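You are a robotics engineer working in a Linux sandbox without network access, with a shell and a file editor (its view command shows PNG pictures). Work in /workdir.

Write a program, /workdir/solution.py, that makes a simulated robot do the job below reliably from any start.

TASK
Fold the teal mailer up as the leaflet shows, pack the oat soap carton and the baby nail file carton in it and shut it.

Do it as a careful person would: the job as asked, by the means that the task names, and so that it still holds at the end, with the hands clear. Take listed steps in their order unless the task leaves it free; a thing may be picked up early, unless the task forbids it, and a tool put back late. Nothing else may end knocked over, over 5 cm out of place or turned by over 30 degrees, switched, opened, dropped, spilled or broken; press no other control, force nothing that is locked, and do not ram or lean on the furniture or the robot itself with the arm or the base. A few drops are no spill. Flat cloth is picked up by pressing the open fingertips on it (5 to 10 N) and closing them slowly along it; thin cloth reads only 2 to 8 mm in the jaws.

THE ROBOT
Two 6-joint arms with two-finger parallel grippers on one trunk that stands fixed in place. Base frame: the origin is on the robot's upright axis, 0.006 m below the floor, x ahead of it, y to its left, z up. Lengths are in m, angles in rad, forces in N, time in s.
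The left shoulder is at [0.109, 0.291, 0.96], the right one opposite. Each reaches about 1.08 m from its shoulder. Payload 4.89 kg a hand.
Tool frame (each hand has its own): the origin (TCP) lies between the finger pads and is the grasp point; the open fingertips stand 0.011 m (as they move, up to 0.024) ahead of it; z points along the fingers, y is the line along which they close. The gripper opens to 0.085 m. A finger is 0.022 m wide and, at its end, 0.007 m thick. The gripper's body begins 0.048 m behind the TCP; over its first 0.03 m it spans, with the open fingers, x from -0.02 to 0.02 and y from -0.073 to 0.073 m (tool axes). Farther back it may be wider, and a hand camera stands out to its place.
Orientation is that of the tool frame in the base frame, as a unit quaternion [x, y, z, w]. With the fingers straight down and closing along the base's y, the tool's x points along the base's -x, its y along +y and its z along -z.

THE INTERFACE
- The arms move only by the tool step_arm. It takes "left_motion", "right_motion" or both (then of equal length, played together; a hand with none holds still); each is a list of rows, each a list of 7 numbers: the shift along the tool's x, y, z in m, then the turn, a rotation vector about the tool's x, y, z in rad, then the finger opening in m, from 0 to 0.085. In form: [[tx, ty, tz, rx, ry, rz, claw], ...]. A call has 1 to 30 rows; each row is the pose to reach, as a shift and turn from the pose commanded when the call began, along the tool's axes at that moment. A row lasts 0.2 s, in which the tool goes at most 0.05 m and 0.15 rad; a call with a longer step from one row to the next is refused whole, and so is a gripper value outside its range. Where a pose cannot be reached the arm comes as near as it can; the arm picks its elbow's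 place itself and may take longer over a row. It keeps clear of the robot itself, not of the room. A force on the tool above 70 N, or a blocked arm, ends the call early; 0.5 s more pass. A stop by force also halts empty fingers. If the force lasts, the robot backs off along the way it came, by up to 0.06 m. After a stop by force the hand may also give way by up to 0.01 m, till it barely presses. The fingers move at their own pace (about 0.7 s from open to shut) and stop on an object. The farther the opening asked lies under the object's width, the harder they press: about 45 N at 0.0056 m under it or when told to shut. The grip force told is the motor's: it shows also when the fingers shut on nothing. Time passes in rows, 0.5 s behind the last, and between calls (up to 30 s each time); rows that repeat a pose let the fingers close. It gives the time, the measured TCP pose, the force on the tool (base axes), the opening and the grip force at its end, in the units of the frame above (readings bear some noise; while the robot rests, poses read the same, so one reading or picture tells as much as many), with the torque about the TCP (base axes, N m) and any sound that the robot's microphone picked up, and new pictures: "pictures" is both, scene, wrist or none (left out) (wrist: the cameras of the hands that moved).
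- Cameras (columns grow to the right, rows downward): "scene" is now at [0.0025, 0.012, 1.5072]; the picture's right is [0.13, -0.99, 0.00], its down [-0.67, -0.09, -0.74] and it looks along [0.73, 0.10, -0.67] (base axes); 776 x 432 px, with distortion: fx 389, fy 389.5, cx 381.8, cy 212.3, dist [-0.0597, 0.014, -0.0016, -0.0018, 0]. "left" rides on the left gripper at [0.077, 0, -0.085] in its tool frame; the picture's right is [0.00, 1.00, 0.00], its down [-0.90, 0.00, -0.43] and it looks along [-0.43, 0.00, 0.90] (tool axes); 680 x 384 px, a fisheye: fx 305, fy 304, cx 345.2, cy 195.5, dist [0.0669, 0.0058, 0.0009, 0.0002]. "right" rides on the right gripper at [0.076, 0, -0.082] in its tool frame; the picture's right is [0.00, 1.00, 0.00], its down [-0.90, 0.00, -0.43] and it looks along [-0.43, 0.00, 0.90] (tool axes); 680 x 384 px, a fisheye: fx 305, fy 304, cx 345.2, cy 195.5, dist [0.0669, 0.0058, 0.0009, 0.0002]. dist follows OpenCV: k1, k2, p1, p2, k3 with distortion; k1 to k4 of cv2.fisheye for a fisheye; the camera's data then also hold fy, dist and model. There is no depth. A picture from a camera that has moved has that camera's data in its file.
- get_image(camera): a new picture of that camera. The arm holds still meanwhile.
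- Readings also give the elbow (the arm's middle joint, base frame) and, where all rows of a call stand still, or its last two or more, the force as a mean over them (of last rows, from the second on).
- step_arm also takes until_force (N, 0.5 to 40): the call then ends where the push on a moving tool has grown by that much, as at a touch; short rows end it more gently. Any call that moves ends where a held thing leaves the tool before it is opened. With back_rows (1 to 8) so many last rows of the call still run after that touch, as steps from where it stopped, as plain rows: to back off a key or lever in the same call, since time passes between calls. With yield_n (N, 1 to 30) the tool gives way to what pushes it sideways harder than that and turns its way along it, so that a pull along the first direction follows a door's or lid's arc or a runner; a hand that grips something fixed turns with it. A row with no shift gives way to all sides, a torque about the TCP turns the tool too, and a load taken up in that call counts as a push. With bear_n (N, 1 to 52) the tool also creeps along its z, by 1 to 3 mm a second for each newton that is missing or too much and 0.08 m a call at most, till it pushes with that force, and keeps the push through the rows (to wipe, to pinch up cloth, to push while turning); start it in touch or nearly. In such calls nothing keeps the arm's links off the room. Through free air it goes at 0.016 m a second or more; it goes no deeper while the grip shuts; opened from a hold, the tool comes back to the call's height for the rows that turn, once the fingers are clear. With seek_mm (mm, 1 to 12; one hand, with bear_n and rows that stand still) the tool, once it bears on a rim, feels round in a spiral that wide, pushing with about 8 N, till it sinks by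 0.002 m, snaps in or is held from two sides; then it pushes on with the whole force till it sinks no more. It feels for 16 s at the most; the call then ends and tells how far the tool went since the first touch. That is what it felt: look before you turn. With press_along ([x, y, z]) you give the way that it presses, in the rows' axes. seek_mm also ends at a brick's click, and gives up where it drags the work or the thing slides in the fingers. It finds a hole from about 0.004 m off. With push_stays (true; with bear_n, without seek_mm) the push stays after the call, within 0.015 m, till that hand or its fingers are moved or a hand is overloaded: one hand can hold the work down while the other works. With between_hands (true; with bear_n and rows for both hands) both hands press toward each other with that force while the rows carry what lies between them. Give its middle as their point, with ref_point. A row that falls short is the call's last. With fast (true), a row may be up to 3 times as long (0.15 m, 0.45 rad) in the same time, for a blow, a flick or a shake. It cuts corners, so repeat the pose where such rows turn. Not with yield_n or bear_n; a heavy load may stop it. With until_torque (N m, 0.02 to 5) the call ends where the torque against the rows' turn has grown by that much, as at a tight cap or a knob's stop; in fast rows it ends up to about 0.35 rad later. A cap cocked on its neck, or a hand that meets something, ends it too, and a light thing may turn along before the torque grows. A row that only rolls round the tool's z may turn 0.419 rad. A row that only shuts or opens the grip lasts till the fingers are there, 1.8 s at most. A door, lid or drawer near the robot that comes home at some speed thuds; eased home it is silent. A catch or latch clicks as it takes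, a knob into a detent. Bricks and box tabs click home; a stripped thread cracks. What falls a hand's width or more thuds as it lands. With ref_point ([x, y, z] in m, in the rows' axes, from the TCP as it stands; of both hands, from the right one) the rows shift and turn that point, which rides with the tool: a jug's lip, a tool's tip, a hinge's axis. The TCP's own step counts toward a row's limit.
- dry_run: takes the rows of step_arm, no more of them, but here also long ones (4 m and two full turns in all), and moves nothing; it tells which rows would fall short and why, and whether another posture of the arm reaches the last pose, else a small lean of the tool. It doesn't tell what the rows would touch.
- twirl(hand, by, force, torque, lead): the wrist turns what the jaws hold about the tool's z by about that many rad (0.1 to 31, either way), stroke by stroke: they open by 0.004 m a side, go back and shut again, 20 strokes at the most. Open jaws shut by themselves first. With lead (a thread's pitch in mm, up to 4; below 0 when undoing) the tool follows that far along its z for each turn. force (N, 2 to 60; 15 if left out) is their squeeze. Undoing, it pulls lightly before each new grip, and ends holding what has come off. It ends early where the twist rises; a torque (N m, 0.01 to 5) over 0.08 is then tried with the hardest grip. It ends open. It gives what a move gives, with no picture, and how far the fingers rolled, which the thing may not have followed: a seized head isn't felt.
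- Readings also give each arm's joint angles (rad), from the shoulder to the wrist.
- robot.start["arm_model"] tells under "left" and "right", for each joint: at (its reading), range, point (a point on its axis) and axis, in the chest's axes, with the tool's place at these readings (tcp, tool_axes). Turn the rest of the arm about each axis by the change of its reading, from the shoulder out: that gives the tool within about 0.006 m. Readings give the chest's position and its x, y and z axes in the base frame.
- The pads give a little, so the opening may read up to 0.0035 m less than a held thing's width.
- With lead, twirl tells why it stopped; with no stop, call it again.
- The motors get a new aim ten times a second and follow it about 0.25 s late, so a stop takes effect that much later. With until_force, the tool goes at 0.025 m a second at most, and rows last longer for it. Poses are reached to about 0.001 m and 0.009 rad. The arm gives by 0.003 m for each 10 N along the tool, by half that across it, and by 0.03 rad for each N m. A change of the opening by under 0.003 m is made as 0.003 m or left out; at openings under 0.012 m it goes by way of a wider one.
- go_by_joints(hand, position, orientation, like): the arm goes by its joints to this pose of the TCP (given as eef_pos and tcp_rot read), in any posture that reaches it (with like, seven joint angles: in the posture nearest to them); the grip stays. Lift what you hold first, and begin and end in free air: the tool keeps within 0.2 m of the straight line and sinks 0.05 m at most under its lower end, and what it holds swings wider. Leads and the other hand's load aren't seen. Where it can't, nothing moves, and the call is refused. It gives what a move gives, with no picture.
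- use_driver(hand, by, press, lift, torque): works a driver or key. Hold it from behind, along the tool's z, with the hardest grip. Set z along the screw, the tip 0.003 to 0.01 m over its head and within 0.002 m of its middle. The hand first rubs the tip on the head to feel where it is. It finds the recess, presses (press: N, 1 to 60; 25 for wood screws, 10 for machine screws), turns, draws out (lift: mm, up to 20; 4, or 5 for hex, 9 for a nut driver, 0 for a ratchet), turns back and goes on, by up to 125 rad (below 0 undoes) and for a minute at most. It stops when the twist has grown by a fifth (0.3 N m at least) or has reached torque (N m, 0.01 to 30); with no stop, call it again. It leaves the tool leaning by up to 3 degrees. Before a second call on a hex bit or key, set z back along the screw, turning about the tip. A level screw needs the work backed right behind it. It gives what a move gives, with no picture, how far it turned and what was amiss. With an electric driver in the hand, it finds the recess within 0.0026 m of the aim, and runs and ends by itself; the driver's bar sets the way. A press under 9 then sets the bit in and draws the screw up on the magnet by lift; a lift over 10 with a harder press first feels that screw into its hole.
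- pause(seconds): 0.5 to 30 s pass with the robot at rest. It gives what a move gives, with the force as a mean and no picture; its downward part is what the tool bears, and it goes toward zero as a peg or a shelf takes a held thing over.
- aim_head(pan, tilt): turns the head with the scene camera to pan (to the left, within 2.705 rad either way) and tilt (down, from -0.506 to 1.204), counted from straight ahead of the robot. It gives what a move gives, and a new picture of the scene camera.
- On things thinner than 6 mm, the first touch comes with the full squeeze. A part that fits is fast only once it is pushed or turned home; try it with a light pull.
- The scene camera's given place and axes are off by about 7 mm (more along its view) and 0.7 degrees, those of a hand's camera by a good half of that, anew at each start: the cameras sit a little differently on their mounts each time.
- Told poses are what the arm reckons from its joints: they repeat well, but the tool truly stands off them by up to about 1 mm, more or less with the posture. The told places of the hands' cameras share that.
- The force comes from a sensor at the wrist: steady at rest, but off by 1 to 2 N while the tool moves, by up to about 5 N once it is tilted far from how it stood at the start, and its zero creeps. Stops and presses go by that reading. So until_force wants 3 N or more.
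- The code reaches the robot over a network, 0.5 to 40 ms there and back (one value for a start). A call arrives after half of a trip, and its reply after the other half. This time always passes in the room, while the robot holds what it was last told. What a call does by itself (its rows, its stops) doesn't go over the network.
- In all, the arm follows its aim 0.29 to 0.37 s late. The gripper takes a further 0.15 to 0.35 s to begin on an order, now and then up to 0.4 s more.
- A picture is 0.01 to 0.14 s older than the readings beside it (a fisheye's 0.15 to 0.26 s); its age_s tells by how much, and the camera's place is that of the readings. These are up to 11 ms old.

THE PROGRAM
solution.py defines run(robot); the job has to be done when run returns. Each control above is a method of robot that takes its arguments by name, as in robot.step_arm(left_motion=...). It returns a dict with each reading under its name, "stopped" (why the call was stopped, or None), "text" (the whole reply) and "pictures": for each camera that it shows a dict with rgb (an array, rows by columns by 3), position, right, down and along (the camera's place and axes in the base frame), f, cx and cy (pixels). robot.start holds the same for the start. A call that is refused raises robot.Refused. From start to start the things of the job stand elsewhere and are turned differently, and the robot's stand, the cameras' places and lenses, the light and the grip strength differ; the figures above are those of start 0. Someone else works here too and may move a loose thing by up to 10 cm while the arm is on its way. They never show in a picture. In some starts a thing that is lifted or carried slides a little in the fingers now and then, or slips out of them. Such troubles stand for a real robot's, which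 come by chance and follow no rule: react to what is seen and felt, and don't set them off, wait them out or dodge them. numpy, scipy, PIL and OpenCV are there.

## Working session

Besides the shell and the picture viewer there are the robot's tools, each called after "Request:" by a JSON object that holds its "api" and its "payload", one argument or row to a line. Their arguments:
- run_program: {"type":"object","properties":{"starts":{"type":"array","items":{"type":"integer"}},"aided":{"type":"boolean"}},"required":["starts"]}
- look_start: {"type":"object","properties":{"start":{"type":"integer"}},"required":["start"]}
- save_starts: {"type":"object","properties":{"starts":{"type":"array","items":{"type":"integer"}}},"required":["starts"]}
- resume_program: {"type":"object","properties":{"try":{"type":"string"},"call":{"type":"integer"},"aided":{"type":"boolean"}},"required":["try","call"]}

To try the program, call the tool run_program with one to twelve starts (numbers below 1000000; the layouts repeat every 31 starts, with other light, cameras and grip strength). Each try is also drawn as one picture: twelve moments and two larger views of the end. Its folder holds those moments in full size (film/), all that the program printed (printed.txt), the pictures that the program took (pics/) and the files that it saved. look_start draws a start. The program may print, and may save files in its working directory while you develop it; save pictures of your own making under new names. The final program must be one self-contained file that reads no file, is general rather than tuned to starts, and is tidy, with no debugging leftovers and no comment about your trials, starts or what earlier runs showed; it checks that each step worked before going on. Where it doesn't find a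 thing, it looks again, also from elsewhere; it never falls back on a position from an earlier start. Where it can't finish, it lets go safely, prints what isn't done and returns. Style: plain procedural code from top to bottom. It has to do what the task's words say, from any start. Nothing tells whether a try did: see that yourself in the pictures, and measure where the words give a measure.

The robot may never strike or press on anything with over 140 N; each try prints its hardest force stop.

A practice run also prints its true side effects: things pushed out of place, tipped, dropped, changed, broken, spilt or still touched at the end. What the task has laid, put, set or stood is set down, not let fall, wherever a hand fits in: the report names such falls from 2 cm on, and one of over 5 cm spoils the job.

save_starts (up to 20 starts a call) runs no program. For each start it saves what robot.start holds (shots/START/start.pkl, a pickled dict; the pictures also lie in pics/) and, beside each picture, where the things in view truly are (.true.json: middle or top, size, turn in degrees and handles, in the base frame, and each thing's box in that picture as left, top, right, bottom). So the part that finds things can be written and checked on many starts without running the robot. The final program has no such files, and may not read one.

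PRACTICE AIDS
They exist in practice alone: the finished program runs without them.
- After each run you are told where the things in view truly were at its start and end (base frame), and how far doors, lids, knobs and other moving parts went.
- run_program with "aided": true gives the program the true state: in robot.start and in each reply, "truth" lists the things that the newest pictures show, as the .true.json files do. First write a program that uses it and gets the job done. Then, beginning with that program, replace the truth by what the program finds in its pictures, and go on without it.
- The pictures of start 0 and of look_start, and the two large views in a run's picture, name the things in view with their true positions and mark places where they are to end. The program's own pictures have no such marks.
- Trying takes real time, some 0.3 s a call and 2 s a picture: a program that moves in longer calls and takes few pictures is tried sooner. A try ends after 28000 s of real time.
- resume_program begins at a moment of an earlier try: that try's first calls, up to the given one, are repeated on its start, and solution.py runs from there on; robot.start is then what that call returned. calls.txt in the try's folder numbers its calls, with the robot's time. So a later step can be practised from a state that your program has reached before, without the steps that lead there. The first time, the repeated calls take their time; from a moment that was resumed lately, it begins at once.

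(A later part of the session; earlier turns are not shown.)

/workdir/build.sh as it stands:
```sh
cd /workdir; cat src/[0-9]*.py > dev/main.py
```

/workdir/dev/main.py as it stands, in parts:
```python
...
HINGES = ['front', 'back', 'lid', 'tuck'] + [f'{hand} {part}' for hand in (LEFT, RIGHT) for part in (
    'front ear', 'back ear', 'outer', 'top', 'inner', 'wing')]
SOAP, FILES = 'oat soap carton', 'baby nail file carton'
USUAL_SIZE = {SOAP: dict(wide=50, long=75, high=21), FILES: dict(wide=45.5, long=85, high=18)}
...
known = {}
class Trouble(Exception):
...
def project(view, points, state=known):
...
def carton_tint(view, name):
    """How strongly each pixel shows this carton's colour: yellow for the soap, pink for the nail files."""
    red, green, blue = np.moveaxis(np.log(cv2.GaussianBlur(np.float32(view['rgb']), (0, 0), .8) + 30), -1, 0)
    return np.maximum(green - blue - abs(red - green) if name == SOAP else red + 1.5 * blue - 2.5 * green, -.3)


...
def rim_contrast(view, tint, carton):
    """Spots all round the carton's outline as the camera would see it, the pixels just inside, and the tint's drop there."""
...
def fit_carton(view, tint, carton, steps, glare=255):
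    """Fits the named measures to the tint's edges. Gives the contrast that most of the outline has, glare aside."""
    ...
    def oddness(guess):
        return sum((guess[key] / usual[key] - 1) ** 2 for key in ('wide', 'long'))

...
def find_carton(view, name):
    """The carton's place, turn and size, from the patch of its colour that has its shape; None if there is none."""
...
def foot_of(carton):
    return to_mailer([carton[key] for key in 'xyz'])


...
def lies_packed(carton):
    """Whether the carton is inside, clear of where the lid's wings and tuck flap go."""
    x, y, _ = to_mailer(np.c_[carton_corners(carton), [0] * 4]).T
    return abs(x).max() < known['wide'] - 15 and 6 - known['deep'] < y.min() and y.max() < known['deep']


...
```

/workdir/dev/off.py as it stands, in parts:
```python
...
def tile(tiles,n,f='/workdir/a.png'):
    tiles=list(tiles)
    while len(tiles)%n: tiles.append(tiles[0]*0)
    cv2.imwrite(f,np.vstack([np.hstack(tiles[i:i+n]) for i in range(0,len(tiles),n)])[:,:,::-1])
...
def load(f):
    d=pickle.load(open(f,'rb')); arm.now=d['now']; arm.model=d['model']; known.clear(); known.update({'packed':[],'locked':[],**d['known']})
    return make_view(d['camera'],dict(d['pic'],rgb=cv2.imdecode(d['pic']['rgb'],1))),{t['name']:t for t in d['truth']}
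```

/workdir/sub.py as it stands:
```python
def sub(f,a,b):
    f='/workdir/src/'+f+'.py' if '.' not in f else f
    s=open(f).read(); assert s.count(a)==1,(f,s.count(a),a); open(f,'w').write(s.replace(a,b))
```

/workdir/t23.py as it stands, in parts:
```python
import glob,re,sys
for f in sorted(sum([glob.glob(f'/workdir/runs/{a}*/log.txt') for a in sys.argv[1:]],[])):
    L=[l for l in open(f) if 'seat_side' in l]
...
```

View /workdir/runs/096_start627/film.png

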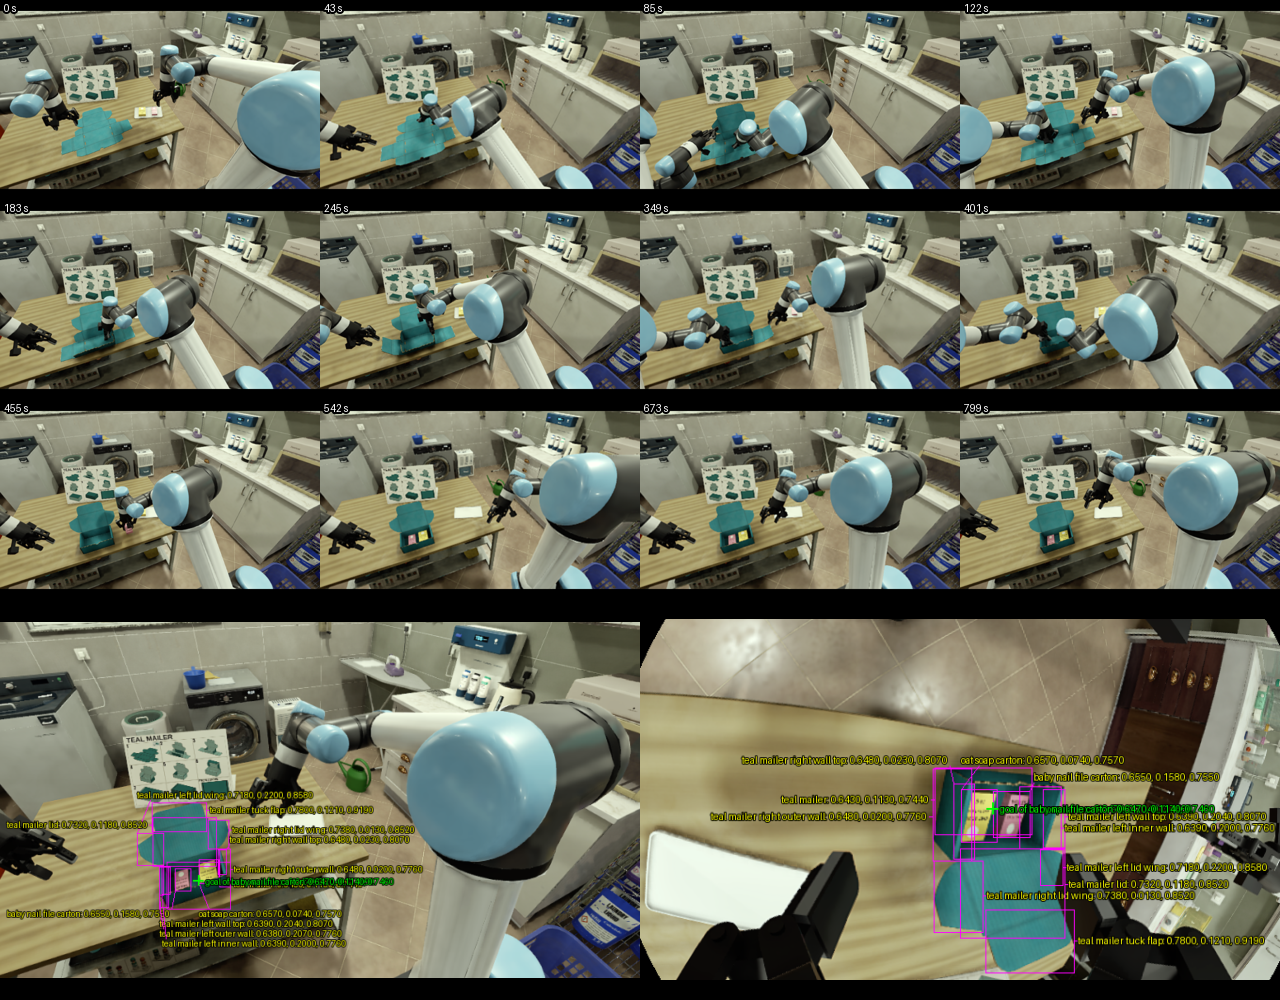

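```bash
cd /workdir && cat src/35_cartons.py; sed -n 1,75p src/20_camera.py; cat dev/off.py; ls runs/096_start627/pics/*.png | sed 's/.*\///; s/.png//' | tail -64 | tr '\n' ' '; cat $(ls runs/096_start627/pics/*right.json | tail -1)
```

```text
# ---------------------------------------------------------------- finding the cartons in pictures

def carton_tint(view, name):
    """How strongly each pixel shows this carton's colour: yellow for the soap, pink for the nail files."""
    red, green, blue = np.moveaxis(np.log(cv2.GaussianBlur(np.float32(view['rgb']), (0, 0), .8) + 30), -1, 0)
    return np.maximum(green - blue - abs(red - green) if name == SOAP else red + 1.5 * blue - 2.5 * green, -.3)


def carton_corners(carton):
    return cv2.boxPoints(((carton['x'], carton['y']), (carton['wide'], carton['long']), carton['yaw']))


def rim_contrast(view, tint, carton):
    """Spots all round the carton's outline as the camera would see it, the pixels just inside, and the tint's drop there."""
    eye, corners, top = camera_pose(view)[0], carton_corners(carton), carton['z'] + carton['high']
    feet = eye[:2] + (corners - eye[:2]) * (eye[2] - top) / (eye[2] - carton['z'])
    hull = cv2.convexHull(np.float32(np.r_[corners, feet]))[:, 0]
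    sides = np.roll(hull, -1, 0) - hull
    lengths = np.r_[0, np.cumsum(np.linalg.norm(sides, axis=1))]
    share, side = np.modf(np.interp(np.arange(.005, 1, .01) * lengths[-1], lengths, range(len(lengths))))
    sides = sides[side.astype(int)]
    spots = np.c_[hull[side.astype(int)] + share[:, None] * sides, top + 0 * share]
    out = unit(np.c_[sides[:, 1], -sides[:, 0], 0 * share]) * 1.5 * np.linalg.norm(spots.mean(0) - eye) / view['f']
    inside, outside = project(view, np.array([spots - out, spots + out]))
    return spots, inside, sample(tint, inside) - sample(tint, outside)


def fit_carton(view, tint, carton, steps, glare=255):
    """Fits the named measures to the tint's edges. Gives the contrast that most of the outline has, glare aside."""
    usual = dict(carton)

    def oddness(guess):
        return sum((guess[key] / usual[key] - 1) ** 2 for key in ('wide', 'long'))

    climb(lambda guess: np.arcsinh(rim_contrast(view, tint, guess)[2] / .05).mean() - oddness(guess), carton, steps, 5)
    spots, inside, contrast = rim_contrast(view, tint, carton)
    eye = camera_pose(view)[0]
    seen = unhidden(view['arms'], eye, unit(spots - eye), np.linalg.norm(spots - eye, axis=1))
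    seen &= (sample(view['rgb'].min(2), inside) <= glare) | (contrast > .04)
    return np.percentile(contrast[seen], 25) if seen.mean() > .18 and oddness(carton) < .05 else 0


def see_again(view, name, carton, steps):
    """A carton that should be about here, fitted anew, or None. Glare may take the colour out of its top."""
    seen = dict(carton)
    return seen if fit_carton(view, carton_tint(view, name), seen, steps, 180) > .02 else None


def find_carton(view, name):
    """The carton's place, turn and size, from the patch of its colour that has its shape; None if there is none."""
    eye, axes = camera_pose(view)
    tint, size, guesses = carton_tint(view, name), USUAL_SIZE[name], []
    foot = known['z'] + CARD
    ground = cv2.convexHull(np.float32([*known['tray'], [known['x'], known['y']]]))
    for level in np.arange(-.15, .8, .03):
        patches = np.uint8(cv2.GaussianBlur(tint, (0, 0), 1) > level)
        for contour in cv2.findContours(patches, cv2.RETR_LIST, cv2.CHAIN_APPROX_SIMPLE)[0]:
            if cv2.contourArea(contour, True) > -60:
                continue
            ways = camera_rays(view, contour) @ axes
            outline = np.float32(eye[:2] + ways[:, :2] / ways[:, 2:] * (foot + .75 * size['high'] - eye[2]))
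            (x, y), (a, b), yaw = cv2.minAreaRect(outline)
            if (ways[:, 2].max() < 0 and .5 < cv2.contourArea(outline) / size['wide'] / size['long'] < 2
                    and max(a, b) < 130 and cv2.pointPolygonTest(ground, (x, y), True) > -160):
                guesses += [dict(size, x=x, y=y, z=foot, yaw=yaw + more) for more in (0, 90)]
    guesses.sort(key=lambda guess: -rim_contrast(view, tint, guess)[2].mean())
    fits = [fit_carton(view, tint, guess, dict(x=4, y=4, yaw=6, wide=4, long=4)) for guess in guesses[:4]]
    return guesses[np.argmax(fits)] if fits and max(fits) > .02 else None


# ---------------------------------------------------------------- cameras

def mount_keys(camera):
    return [f'{camera} mount {i}' for i in range(6)]


def camera_pose(view, state=known):
    """A camera's place and axes (rows: right, down, along), corrected for how it sits on its mount."""
    error = np.array([state.get(key, 0.) for key in mount_keys(view['camera'])])
    axes = np.array([view['right'], view['down'], view['along']])
    return 1000 * np.array(view['position']) + error[:3] @ axes, cv2.Rodrigues(np.radians(error[3:]))[0] @ axes


def project(view, points, state=known):
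    eye, axes = camera_pose(view, state)
    x, y, z = np.moveaxis((points - eye) @ axes.T, -1, 0)
    k = view['dist']
    if view['model'] == 'fisheye':
        r = np.hypot(x, y) + 1e-9
        angle = np.arctan2(r, z)
        x, y = np.array([x, y]) * angle * np.polyval([*k[3::-1], 1], angle ** 2) / r
    else:
        x, y = np.clip(np.array([x, y]) / np.maximum(z, 1), -3, 3)
        r = x * x + y * y
        gain = np.polyval([k[4], k[1], k[0], 1], r)
        x, y = (x * gain + 2 * k[2] * x * y + k[3] * (r + 2 * x * x),
                y * gain + 2 * k[3] * x * y + k[2] * (r + 2 * y * y))
    return np.stack([x * view['f'] + view['cx'], y * view['fy'] + view['cy']], -1)


def camera_rays(view, pixels):
    """The ways in which these pixels look, in the camera's axes."""
    lens = np.array([[view['f'], 0, view['cx']], [0, view['fy'], view['cy']], [0, 0, 1.]])
    undistort = cv2.fisheye.undistortPoints if view['model'] == 'fisheye' else cv2.undistortPoints
    flat = undistort(np.array(pixels, float).reshape(-1, 1, 2), lens, np.array(view['dist'], float))[:, 0]
    return unit(np.c_[flat, np.ones(len(flat))])


def in_picture(view, pixels, border=0):
    return ((pixels >= border) & (pixels <= np.array(view['rgb'].shape[1::-1]) - 1 - border)).all(-1)


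def sample(image, pixels):
    return ndimage.map_coordinates(image, [pixels[..., 1], pixels[..., 0]], order=1, mode='nearest')


def arm_balls(hand, target, body=True):
    """Balls (x, y, z, radius) that cover the arm at this target, with or without the gripper's body."""
    tcp, tool, gap = target
    end = finger_end(gap)
    parts = [(0, s * y, z, r) for s in (-1, 1) for y, z, r in (
        (gap / 2 + 4, end - 7, 14), (gap / 2 + 4, end - 20, 14), (gap / 2 + 8, end - 34, 16),
        (gap / 2 + 20, end - 48, 19), (gap / 4 + 10, end - 60, 22), (gap / 4 + 42, end - 68, 19), (58, -68, 19))]
    if body:
        parts += [(0, 0, z, 48) for z in (-80, -120, -160, -200)] + [(50, 0, -105, 35), (85, 0, -100, 40)]
    joints = [*wrist_points(hand, tcp, tool), 1000 * np.array(arm.now[f'{hand}_elbow'])]
    joints += [point + 1.3 * (joints[1] - joints[2]) for point in (joints[3], shoulder(hand))]
    return np.array([[*tcp + tool.apply(part[:3]), part[3]] for part in parts]
                    + [[*point, 68] for a, b in zip(joints, joints[1:]) for point in np.linspace(a, b, 7)])


def unhidden(balls, eye, ways, depth):
    """Which rays get this far without meeting one of the balls."""
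    centres, radii = balls[:, :3] - eye, balls[:, 3]
    along = ways @ centres.T
    meets = ((centres ** 2).sum(1) - along ** 2 < radii ** 2) & (along > 0) & (along - radii < depth[:, None])
    return ~meets.any(1)


def screens(view, state):
    """Balls that cover what hides parts of the mailer: the arms and the packed cartons."""
    return np.vstack([view['arms']] + [[*to_room([s * 32, y, 10], state), 33] for s in state['packed'] for y in (-15, 25)])


def make_view(camera, picture):
import sys,json,pickle,os,time; sys.path.insert(0,'/workdir/dev')
import numpy as np, cv2, main as m
from main import *
np.set_printoptions(precision=1,suppress=True,linewidth=200)
ALL=sorted(map(int,os.listdir('/workdir/shots')))
def shot(s):
    st=pickle.load(open(f'/workdir/shots/{s}/start.pkl','rb')); T={}
    for c in ('scene','left','right'): T.update({t['name']:t for t in json.load(open(f'/workdir/shots/{s}/pics/000_{c}.true.json'))['things']})
    arm.now=st; arm.model=st['arm_model']; known.clear(); known.update(dict.fromkeys(HINGES,0.),wide=93.3,deep=56.5,high=63.,packed=[],locked=[])
    return st,T
def truth(T):
    t=T['teal mailer']; return dict(x=t['centre'][0]*1000,y=t['centre'][1]*1000,z=(t['centre'][2]+sum(t['foot_top_z']))*1000/3-1.5,yaw=t['yaw'])
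def tile(tiles,n,f='/workdir/a.png'):
    tiles=list(tiles)
    while len(tiles)%n: tiles.append(tiles[0]*0)
    cv2.imwrite(f,np.vstack([np.hstack(tiles[i:i+n]) for i in range(0,len(tiles),n)])[:,:,::-1])
import glob
def load(f):
    d=pickle.load(open(f,'rb')); arm.now=d['now']; arm.model=d['model']; known.clear(); known.update({'packed':[],'locked':[],**d['known']})
    return make_view(d['camera'],dict(d['pic'],rgb=cv2.imdecode(d['pic']['rgb'],1))),{t['name']:t for t in d['truth']}
275_right 277_right 279_right 281_right 283_right 285_right 301_left 302_scene 303_right 308_right 311_right 313_right 315_right 317_right 334_left 335_scene 336_right 341_right 344_right 346_right 348_right 351_left 355_scene 357_right 359_right 364_right 366_right 368_right 371_left 376_right 378_right 383_right 385_right 387_right 390_left 395_right 397_right 402_right 404_right 406_right 409_left 413_right 415_right 420_right 422_right 424_right 427_left 431_right 433_right 437_right 439_right 441_right 445_left 449_right 451_right 453_right 465_right 468_right 470_right 472_right 475_left 479_right 481_right 483_right {"position": [0.5795, 0.1046, 0.8624], "right": [-0.035, 0.9627, -0.2682], "down": [0.8998, 0.1472, 0.4108], "along": [0.4349, -0.2269, -0.8715], "f": 305.0, "cx": 345.2, "cy": 195.5, "fy": 304.0, "dist": [0.0669, 0.0058, 0.0009, 0.0002], "model": "fisheye", "age_s": 0.192}
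```

```bash
cd /workdir && python3 - <<'E'
import cv2,numpy as np
from dev.off import tile
T=[]
for n in '313_right 341_right 351_left 355_scene 357_right 453_right'.split():
    im=cv2.resize(cv2.imread(f'runs/096_start627/pics/{n}.png'),(680,384))[:,:,::-1].copy(); cv2.putText(im,n,(5,18),0,.6,(255,0,0),2); T.append(im)
tile(T,2)
E
sed -n 75,140p src/20_camera.py; ls t*.py; grep -l find_carton t*.py
```

```text
def make_view(camera, picture):
    """A picture together with how teal its pixels are, where the arms were and a coarse grid of its rays."""
    red, green, blue = np.moveaxis(np.float32(picture['rgb']), -1, 0)
    teal = (green + blue) / 2 - red
    red, green, blue = (cv2.GaussianBlur(channel, (0, 0), 1) for channel in (red, green, blue))
    mask = (np.minimum(green, blue) > 1.15 * red + 5) & (blue < 1.55 * green + 5) & (green < 1.55 * blue + 5)
    arms = np.vstack([arm_balls(hand, measured(hand), hand != camera) for hand in (LEFT, RIGHT)])
    view = dict(picture, camera=camera, teal=teal, mask=np.float32(mask), arms=arms)
    step = 4 if camera == 'scene' else 7
    pixels = np.mgrid[3:mask.shape[1]:step, 3:mask.shape[0]:step].reshape(2, -1).T
    lettering = cv2.morphologyEx(np.uint8(mask), cv2.MORPH_CLOSE, np.ones((step | 1, step | 1))) > 0
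    telling = mask | ((np.max([red, green, blue], 0) > 20) & ~lettering)
    pixels = pixels[telling[pixels[:, 1], pixels[:, 0]]]
    return dict(view, rays=camera_rays(view, pixels), ray_teal=mask[pixels[:, 1], pixels[:, 0]])


t1.py
t10.py
t11.py
t12.py
t13.py
t14.py
t15.py
t16.py
t17.py
t18.py
t19.py
t2.py
t20.py
t21.py
t22.py
t23.py
t3.py
t4.py
t5.py
t6.py
t7.py
t8.py
t9.py
tab.py
top.py
top2.py
tt.py
t5.py
```

View /workdir/a.png

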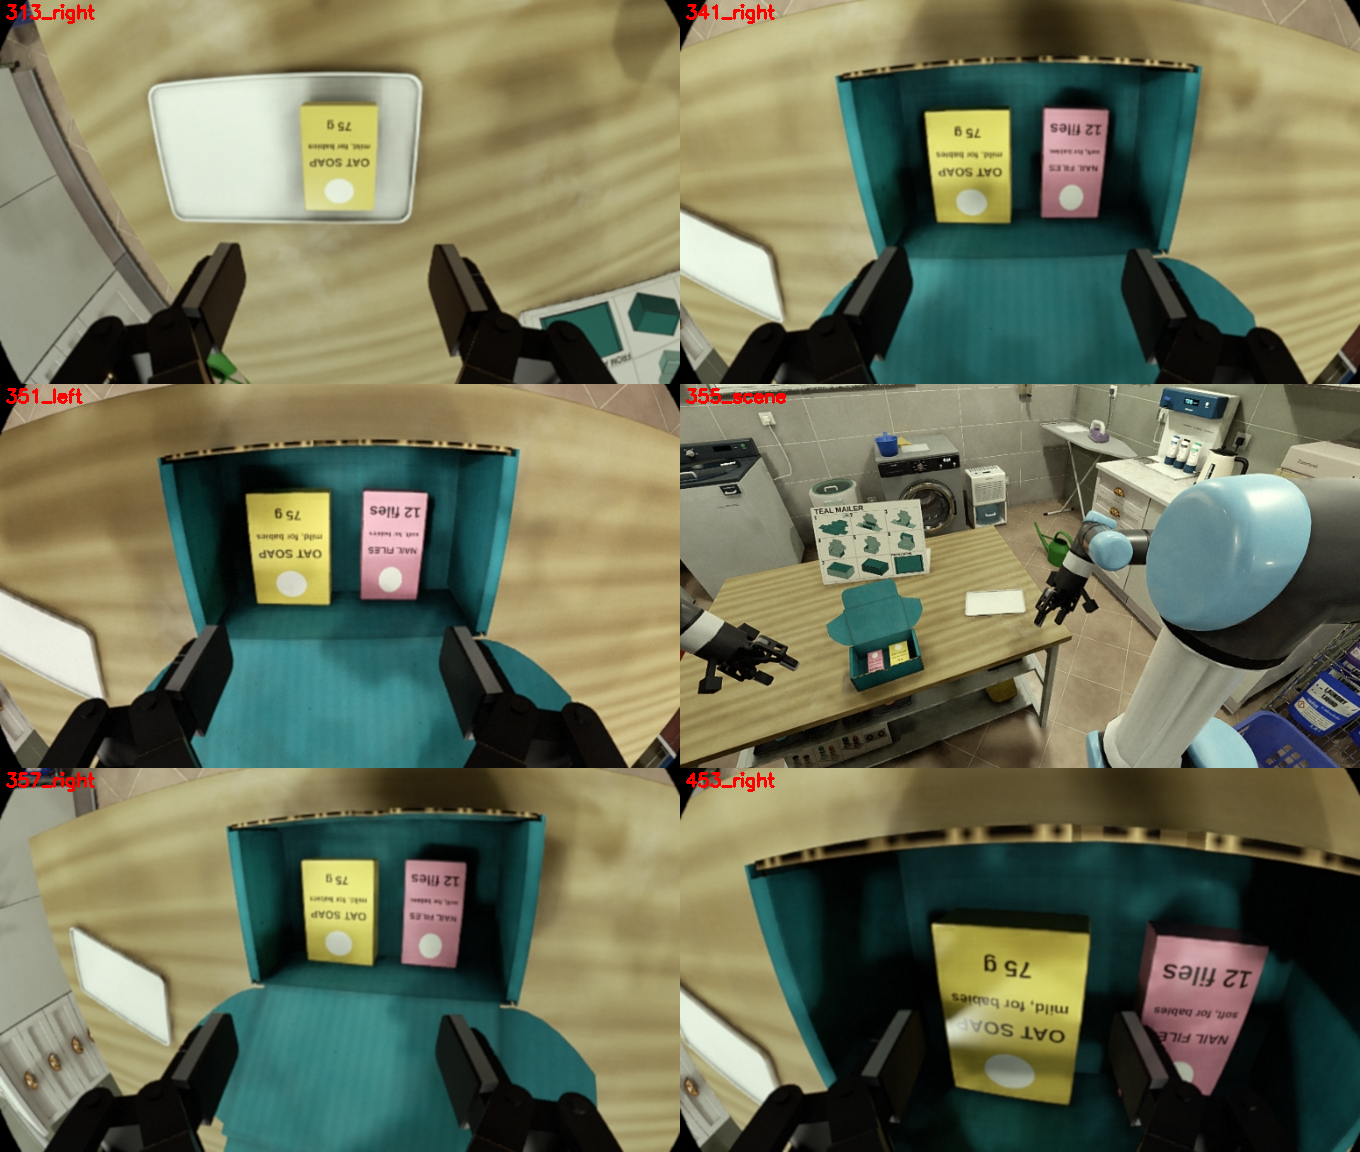

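```bash
cd /workdir && cat > t24.py <<'E'
from dev.off import *
known.update(dict.fromkeys(HINGES,0.),wide=93.3,deep=56.5,high=63.,packed=[],locked=[],x=643,y=113,z=742.7,yaw=-87)
known['tray']=cv2.boxPoints(((785,-271),(215,135),-106))
def pic(n):
    v=json.load(open(f'runs/096_start627/pics/{n}.json')); return dict(v,rgb=cv2.imread(f'runs/096_start627/pics/{n}.png')[:,:,::-1].copy(),camera=n[4:],arms=np.array([[0,0,-1e4,1.]]),model=v.get('model'))
fc=m.fit_carton; fits=[]
def spy(view,tint,c,*a,**k):
    r=fc(view,tint,c,*a,**k); fits.append((dict(c),r)); return r
m.fit_carton=spy
if __name__=='__main__':
  T=[]
  for n in '341_right 351_left 357_right'.split():
    v=pic(n); fits.clear(); c=find_carton(v,SOAP); t=carton_tint(v,SOAP)
    print(n,c and (foot_of(c),lies_packed(c)))
    im=cv2.cvtColor(np.uint8(np.clip((t+.3)*255,0,255)),cv2.COLOR_GRAY2RGB)
    for g,r in fits[:2]:
        sp,ins,con=rim_contrast(v,t,g); print('  ',foot_of(g),round(g['wide']),round(g['long']),round(r,3),np.percentile(con,[10,20,30,40,50,75]).round(2).tolist())
    for p,k in zip(project(v,sp),con): cv2.circle(im,np.int32(p),1,(255,0,0) if k<.02 else (0,255,0),-1); cv2.circle(v['rgb'],np.int32(p),1,(255,0,0),-1)
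    T+=[v['rgb'][40:300,140:540],im[40:300,140:540]]
  tile(T[::2]+T[1::2],3)
E
python3 t24.py
```

```text
341_right (array([38.3, 17. ,  3. ]), np.True_)
   [36.5 17.7  3. ] 55 74 0.038 [0.0, 0.01, 0.05, 0.07, 0.25, 0.67]
   [38.3 17.8  3. ] 58 73 0.425 [-0.0, 0.01, 0.5, 0.54, 0.6, 0.67]
351_left None
   [47.  -1.2  3. ] 58 73 0.013 [0.0, 0.01, 0.02, 0.04, 0.1, 0.58]
   [45.4 10.4  3. ] 45 82 0.011 [0.0, 0.01, 0.05, 0.4, 0.43, 0.52]
357_right (array([37.4, 13.6,  3. ]), np.True_)
   [43.  11.4  3. ] 47 84 0.003 [-0.0, -0.0, 0.02, 0.48, 0.6, 0.65]
   [46.  17.8  3. ] 42 72 -0.003 [-0.01, -0.0, -0.0, 0.01, 0.06, 0.63]
```

View /workdir/a.png

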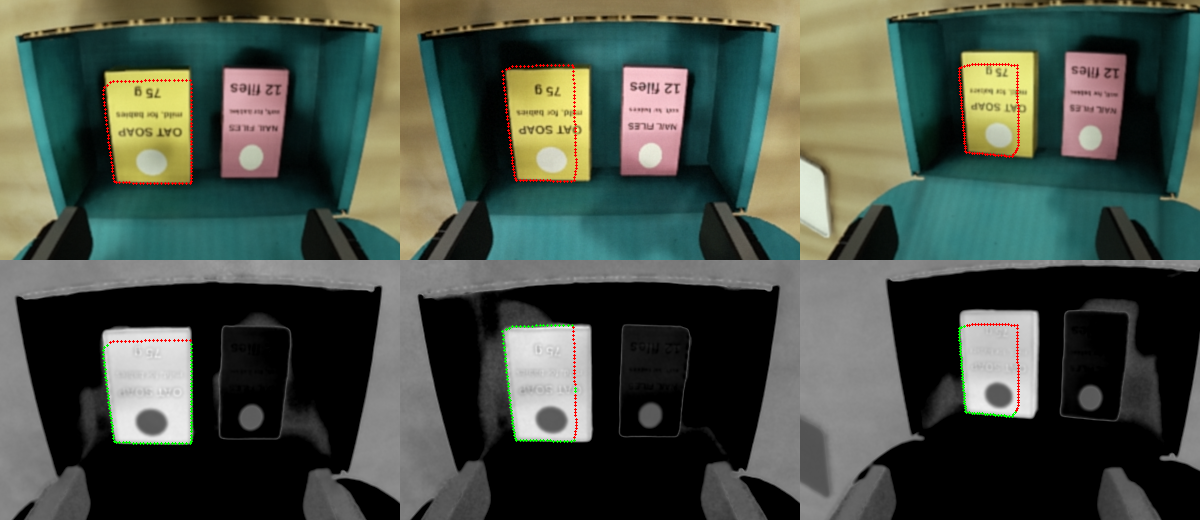

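```bash
cd /workdir && nproc && python3 - <<'E'
from sub import sub
sub('35_cartons','''def fit_carton(view, tint, carton, steps, glare=255):
    """Fits the named measures to the tint's edges. Gives the contrast that most of the outline has, glare aside."""
    usual = dict(carton)

''','''def fit_carton(view, tint, carton, usual, steps, glare=255):
    """Fits the named measures to the tint's edges. Gives the contrast that most of the outline has, glare aside."""
''')
sub('35_cartons',"seen, steps, 180)","seen, carton, steps, 180)")
sub('35_cartons',"oddness(carton) < .05","oddness(carton) < .07")
sub('35_cartons',"""                guesses += [dict(size, x=x, y=y, z=foot, yaw=yaw + more) for more in (0, 90)]
    guesses.sort(key=lambda guess: -rim_contrast(view, tint, guess)[2].mean())
    fits = [fit_carton(view, tint, guess, dict(x=4, y=4, yaw=6, wide=4, long=4)) for guess in guesses[:4]]
""","""                usual += [dict(size, x=x, y=y, z=foot, yaw=yaw + more) for more in (0, 90)]
                if .8 < min(a, b) / size['wide'] < 1.25 and .8 < max(a, b) / size['long'] < 1.25:
                    as_seen.append(dict(usual[-1 if a > b else -2], wide=min(a, b) - 1, long=max(a, b) - 1))
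    guesses = [guess for kind in (usual, as_seen)
               for guess in sorted(kind, key=lambda guess: rim_contrast(view, tint, guess)[2].mean())[-3:]]
    fits = [fit_carton(view, tint, guess, size, dict(x=4, y=4, yaw=6, wide=4, long=4)) for guess in guesses]
""")
sub('35_cartons',"tint, size, guesses = carton_tint(view, name), USUAL_SIZE[name], []","tint, size, usual, as_seen = carton_tint(view, name), USUAL_SIZE[name], [], []")
sub('70_pack',"y.max() < known['deep']\n","y.max() < known['deep'] + 4\n")
sub('70_pack',"while gap > carton['wide'] - 3:","while gap > carton['wide'] - 6:")
E
sh build.sh; grep -n "def climb" -A16 dev/main.py
cat > t25.py <<'E'
# old (cand096) against new find_carton on all hand views of the pack stage
import os; os.environ['OMP_NUM_THREADS']=os.environ['OPENBLAS_NUM_THREADS']='1'
from dev.off import *
import re, cand096 as old
from multiprocessing import Pool
cv2.setNumThreads(1)
jobs=[]
for f in sorted(sum([glob.glob(f'/workdir/runs/{a}*/log.txt') for a in sys.argv[1:]],[])):
    L=open(f).read().split('\n'); n=0
    for l in L:
        r=re.match(r'(\d+) (\w+):',l)
        if r: n,fn=int(r[1]),r[2]
        if l.startswith('FIND') and os.path.exists(g:=f.replace('log.txt',f'v{n+1:03d}.pkl')): jobs.append((g,SOAP if 'oat' in l else FILES,fn))
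def one(j):
    g,name,fn=j; v,T=load(g); old.known.clear(); old.known.update(known); t=T.get(name); out=[]
    for mod in (old,m):
        c=mod.find_carton(v,name)
        out.append(None if not c else np.full(5,99.) if not t else np.r_[c['x']-t['centre'][0]*1000,c['y']-t['centre'][1]*1000,(c['yaw']-t['yaw']+90)%180-90,c['wide']-t['size'][0]*1000,c['long']-t['size'][1]*1000])
    return out,t and np.array(t['size'])*1000
with Pool(os.cpu_count()) as p: R=p.map(one,jobs)
for fn in sorted({j[2] for j in jobs}):
  for name in (SOAP,FILES):
    for k in (0,1):
        E=[r[0][k] for j,r in zip(jobs,R) if j[2]==fn and j[1]==name]; A=np.array([e for e in E if e is not None and abs(e).max()<30])
        if len(A): print(fn,name[:4],'old new'.split()[k],len(E),'none',sum(e is None for e in E),'false',sum(e is not None for e in E)-len(A),'mean',A.mean(0),'sd',A.std(0),'max',abs(A).max(0))
for name in (SOAP,FILES):
    S=np.array([r[1] for j,r in zip(jobs,R) if j[1]==name and r[1] is not None]); print(name,S.min(0),S.max(0))
for j,r in zip(jobs,R):
    a,b=r[0]
    if (a is None)!=(b is None) or (b is not None and abs(b).max()>7): print(j[0][14:],j[1][:4],j[2],a,b)
E
python3 t24.py | grep -v "^ "; time python3 t25.py 07 08 093
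```

```text
2
245:def climb(merit, state, steps, halvings, least_gain=0):
246-    """Steps the named measures of the state, in ever smaller steps, for as long as its merit grows."""
247-    best = merit(state)
248-    for scale in .5 ** np.arange(halvings):
249-        before = None
250-        while before != best:
251-            before = best
252-            for key, step in steps.items():
253-                for value in state[key] + np.array([1, -1]) * step * scale:
254-                    found = merit({**state, key: value})
255-                    if found > best + least_gain:
256-                        best, state[key] = found, value
257-                        break
258-    return best
259-
260-
261-def search(views, steps, halvings=3):
341_right (array([38.2, 12.9,  3. ]), np.True_)
351_left (array([39.5, 10.6,  3. ]), np.True_)
357_right (array([37.4, 11.6,  3. ]), np.True_)
look_for oat  old 155 none 1 false 0 mean [ 1.7  0.4  0.1 -1.7 -1.7] sd [1.  0.8 0.5 0.9 1.1] max [3.8 3.6 1.2 3.8 4.2]
look_for oat  new 155 none 1 false 0 mean [ 1.7  0.4  0.1 -1.7 -1.7] sd [1.  0.8 0.5 0.9 1.1] max [3.8 3.7 1.2 3.9 4.1]
look_for baby old 176 none 4 false 0 mean [ 1.3  0.2  0.  -1.5 -1.4] sd [2.5 1.  0.6 1.3 2.6] max [23.7  3.4  2.2  5.8 18.2]
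look_for baby new 176 none 4 false 0 mean [ 1.4  0.2  0.  -1.4 -1.5] sd [2.2 1.  0.6 1.2 3.5] max [11.5  3.4  2.2  5.8 25. ]
look_inside oat  old 71 none 0 false 0 mean [ 1.6  0.4  0.   1.8 -0.1] sd [0.8 0.9 0.4 1.  1.2] max [3.1 2.6 1.1 4.  6.2]
look_inside oat  new 71 none 0 false 0 mean [ 1.6  0.4  0.   1.8 -0.2] sd [0.7 0.9 0.4 1.  0.9] max [3.1 2.6 1.1 4.1 2.2]
look_inside baby old 72 none 0 false 0 mean [ 1.1  0.3  0.1  1.4 -0.4] sd [0.8 0.8 0.4 1.  1.4] max [3.  2.3 1.4 3.2 9.2]
look_inside baby new 72 none 0 false 0 mean [ 1.   0.3  0.1  1.4 -0.4] sd [0.8 0.8 0.4 1.  0.8] max [3.  2.3 1.4 3.3 2.2]
reach_round oat  old 75 none 0 false 0 mean [ 0.5  0.2 -0.1 -0.5 -2.1] sd [1.  1.  0.4 0.5 1.3] max [4.4 2.4 0.9 1.8 6. ]
reach_round oat  new 75 none 0 false 0 mean [ 0.6  0.3 -0.1 -0.5 -2. ] sd [1.1 1.  0.4 0.5 1.3] max [4.7 2.8 0.8 1.7 5.8]
reach_round baby old 94 none 0 false 0 mean [ 0.6 -0.1 -0.1 -0.2 -1.2] sd [1.1 1.  0.4 0.5 0.9] max [4.3 3.  1.2 1.5 3. ]
reach_round baby new 94 none 0 false 0 mean [ 0.6 -0.1 -0.1 -0.2 -1.3] sd [1.1 1.  0.4 0.5 1.1] max [4.  2.9 1.3 1.5 7.2]
oat soap carton [46. 69. 19.] [54. 81. 23.]
baby nail file carton [42. 79. 17.] [49. 92. 19.]
083_start227/v246.pkl baby look_for [ -5.7   0.3  -1.3  -0.8 -13.5] [ -5.7   0.3  -1.3  -0.8 -13.5]
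083_start227/v254.pkl baby look_for [ -4.8  -0.4  -1.1  -1.  -11.2] [ -4.8  -0.4  -1.1  -1.  -11.2]
083_start227/v262.pkl baby look_for [ -5.2   0.4  -0.9  -1.5 -12.2] [ -5.2   0.4  -0.9  -1.5 -12.2]
083_start227/v270.pkl baby look_for [-23.7  -0.2  -1.6  -1.2 -16. ] [-10.7  -0.2  -1.6  -0.6 -23. ]
083_start227/v278.pkl baby look_for [ 0.   0.3 -1.1 -0.8 -2.5] [-11.5   0.5  -0.9  -0.8 -25. ]
083_start227/v294.pkl baby look_for [ -7.9   0.5  -1.1  -0.8 -18.2] [ -7.9   0.5  -1.1  -0.8 -18.2]
083_start233/v245.pkl baby reach_round [ 0.9  0.4 -0.2 -0.8 -1.5] [-0.6 -2.1 -0.5 -0.8 -7.2]
real	1m42.372s
user	3m18.081s
sys	0m1.365s
```

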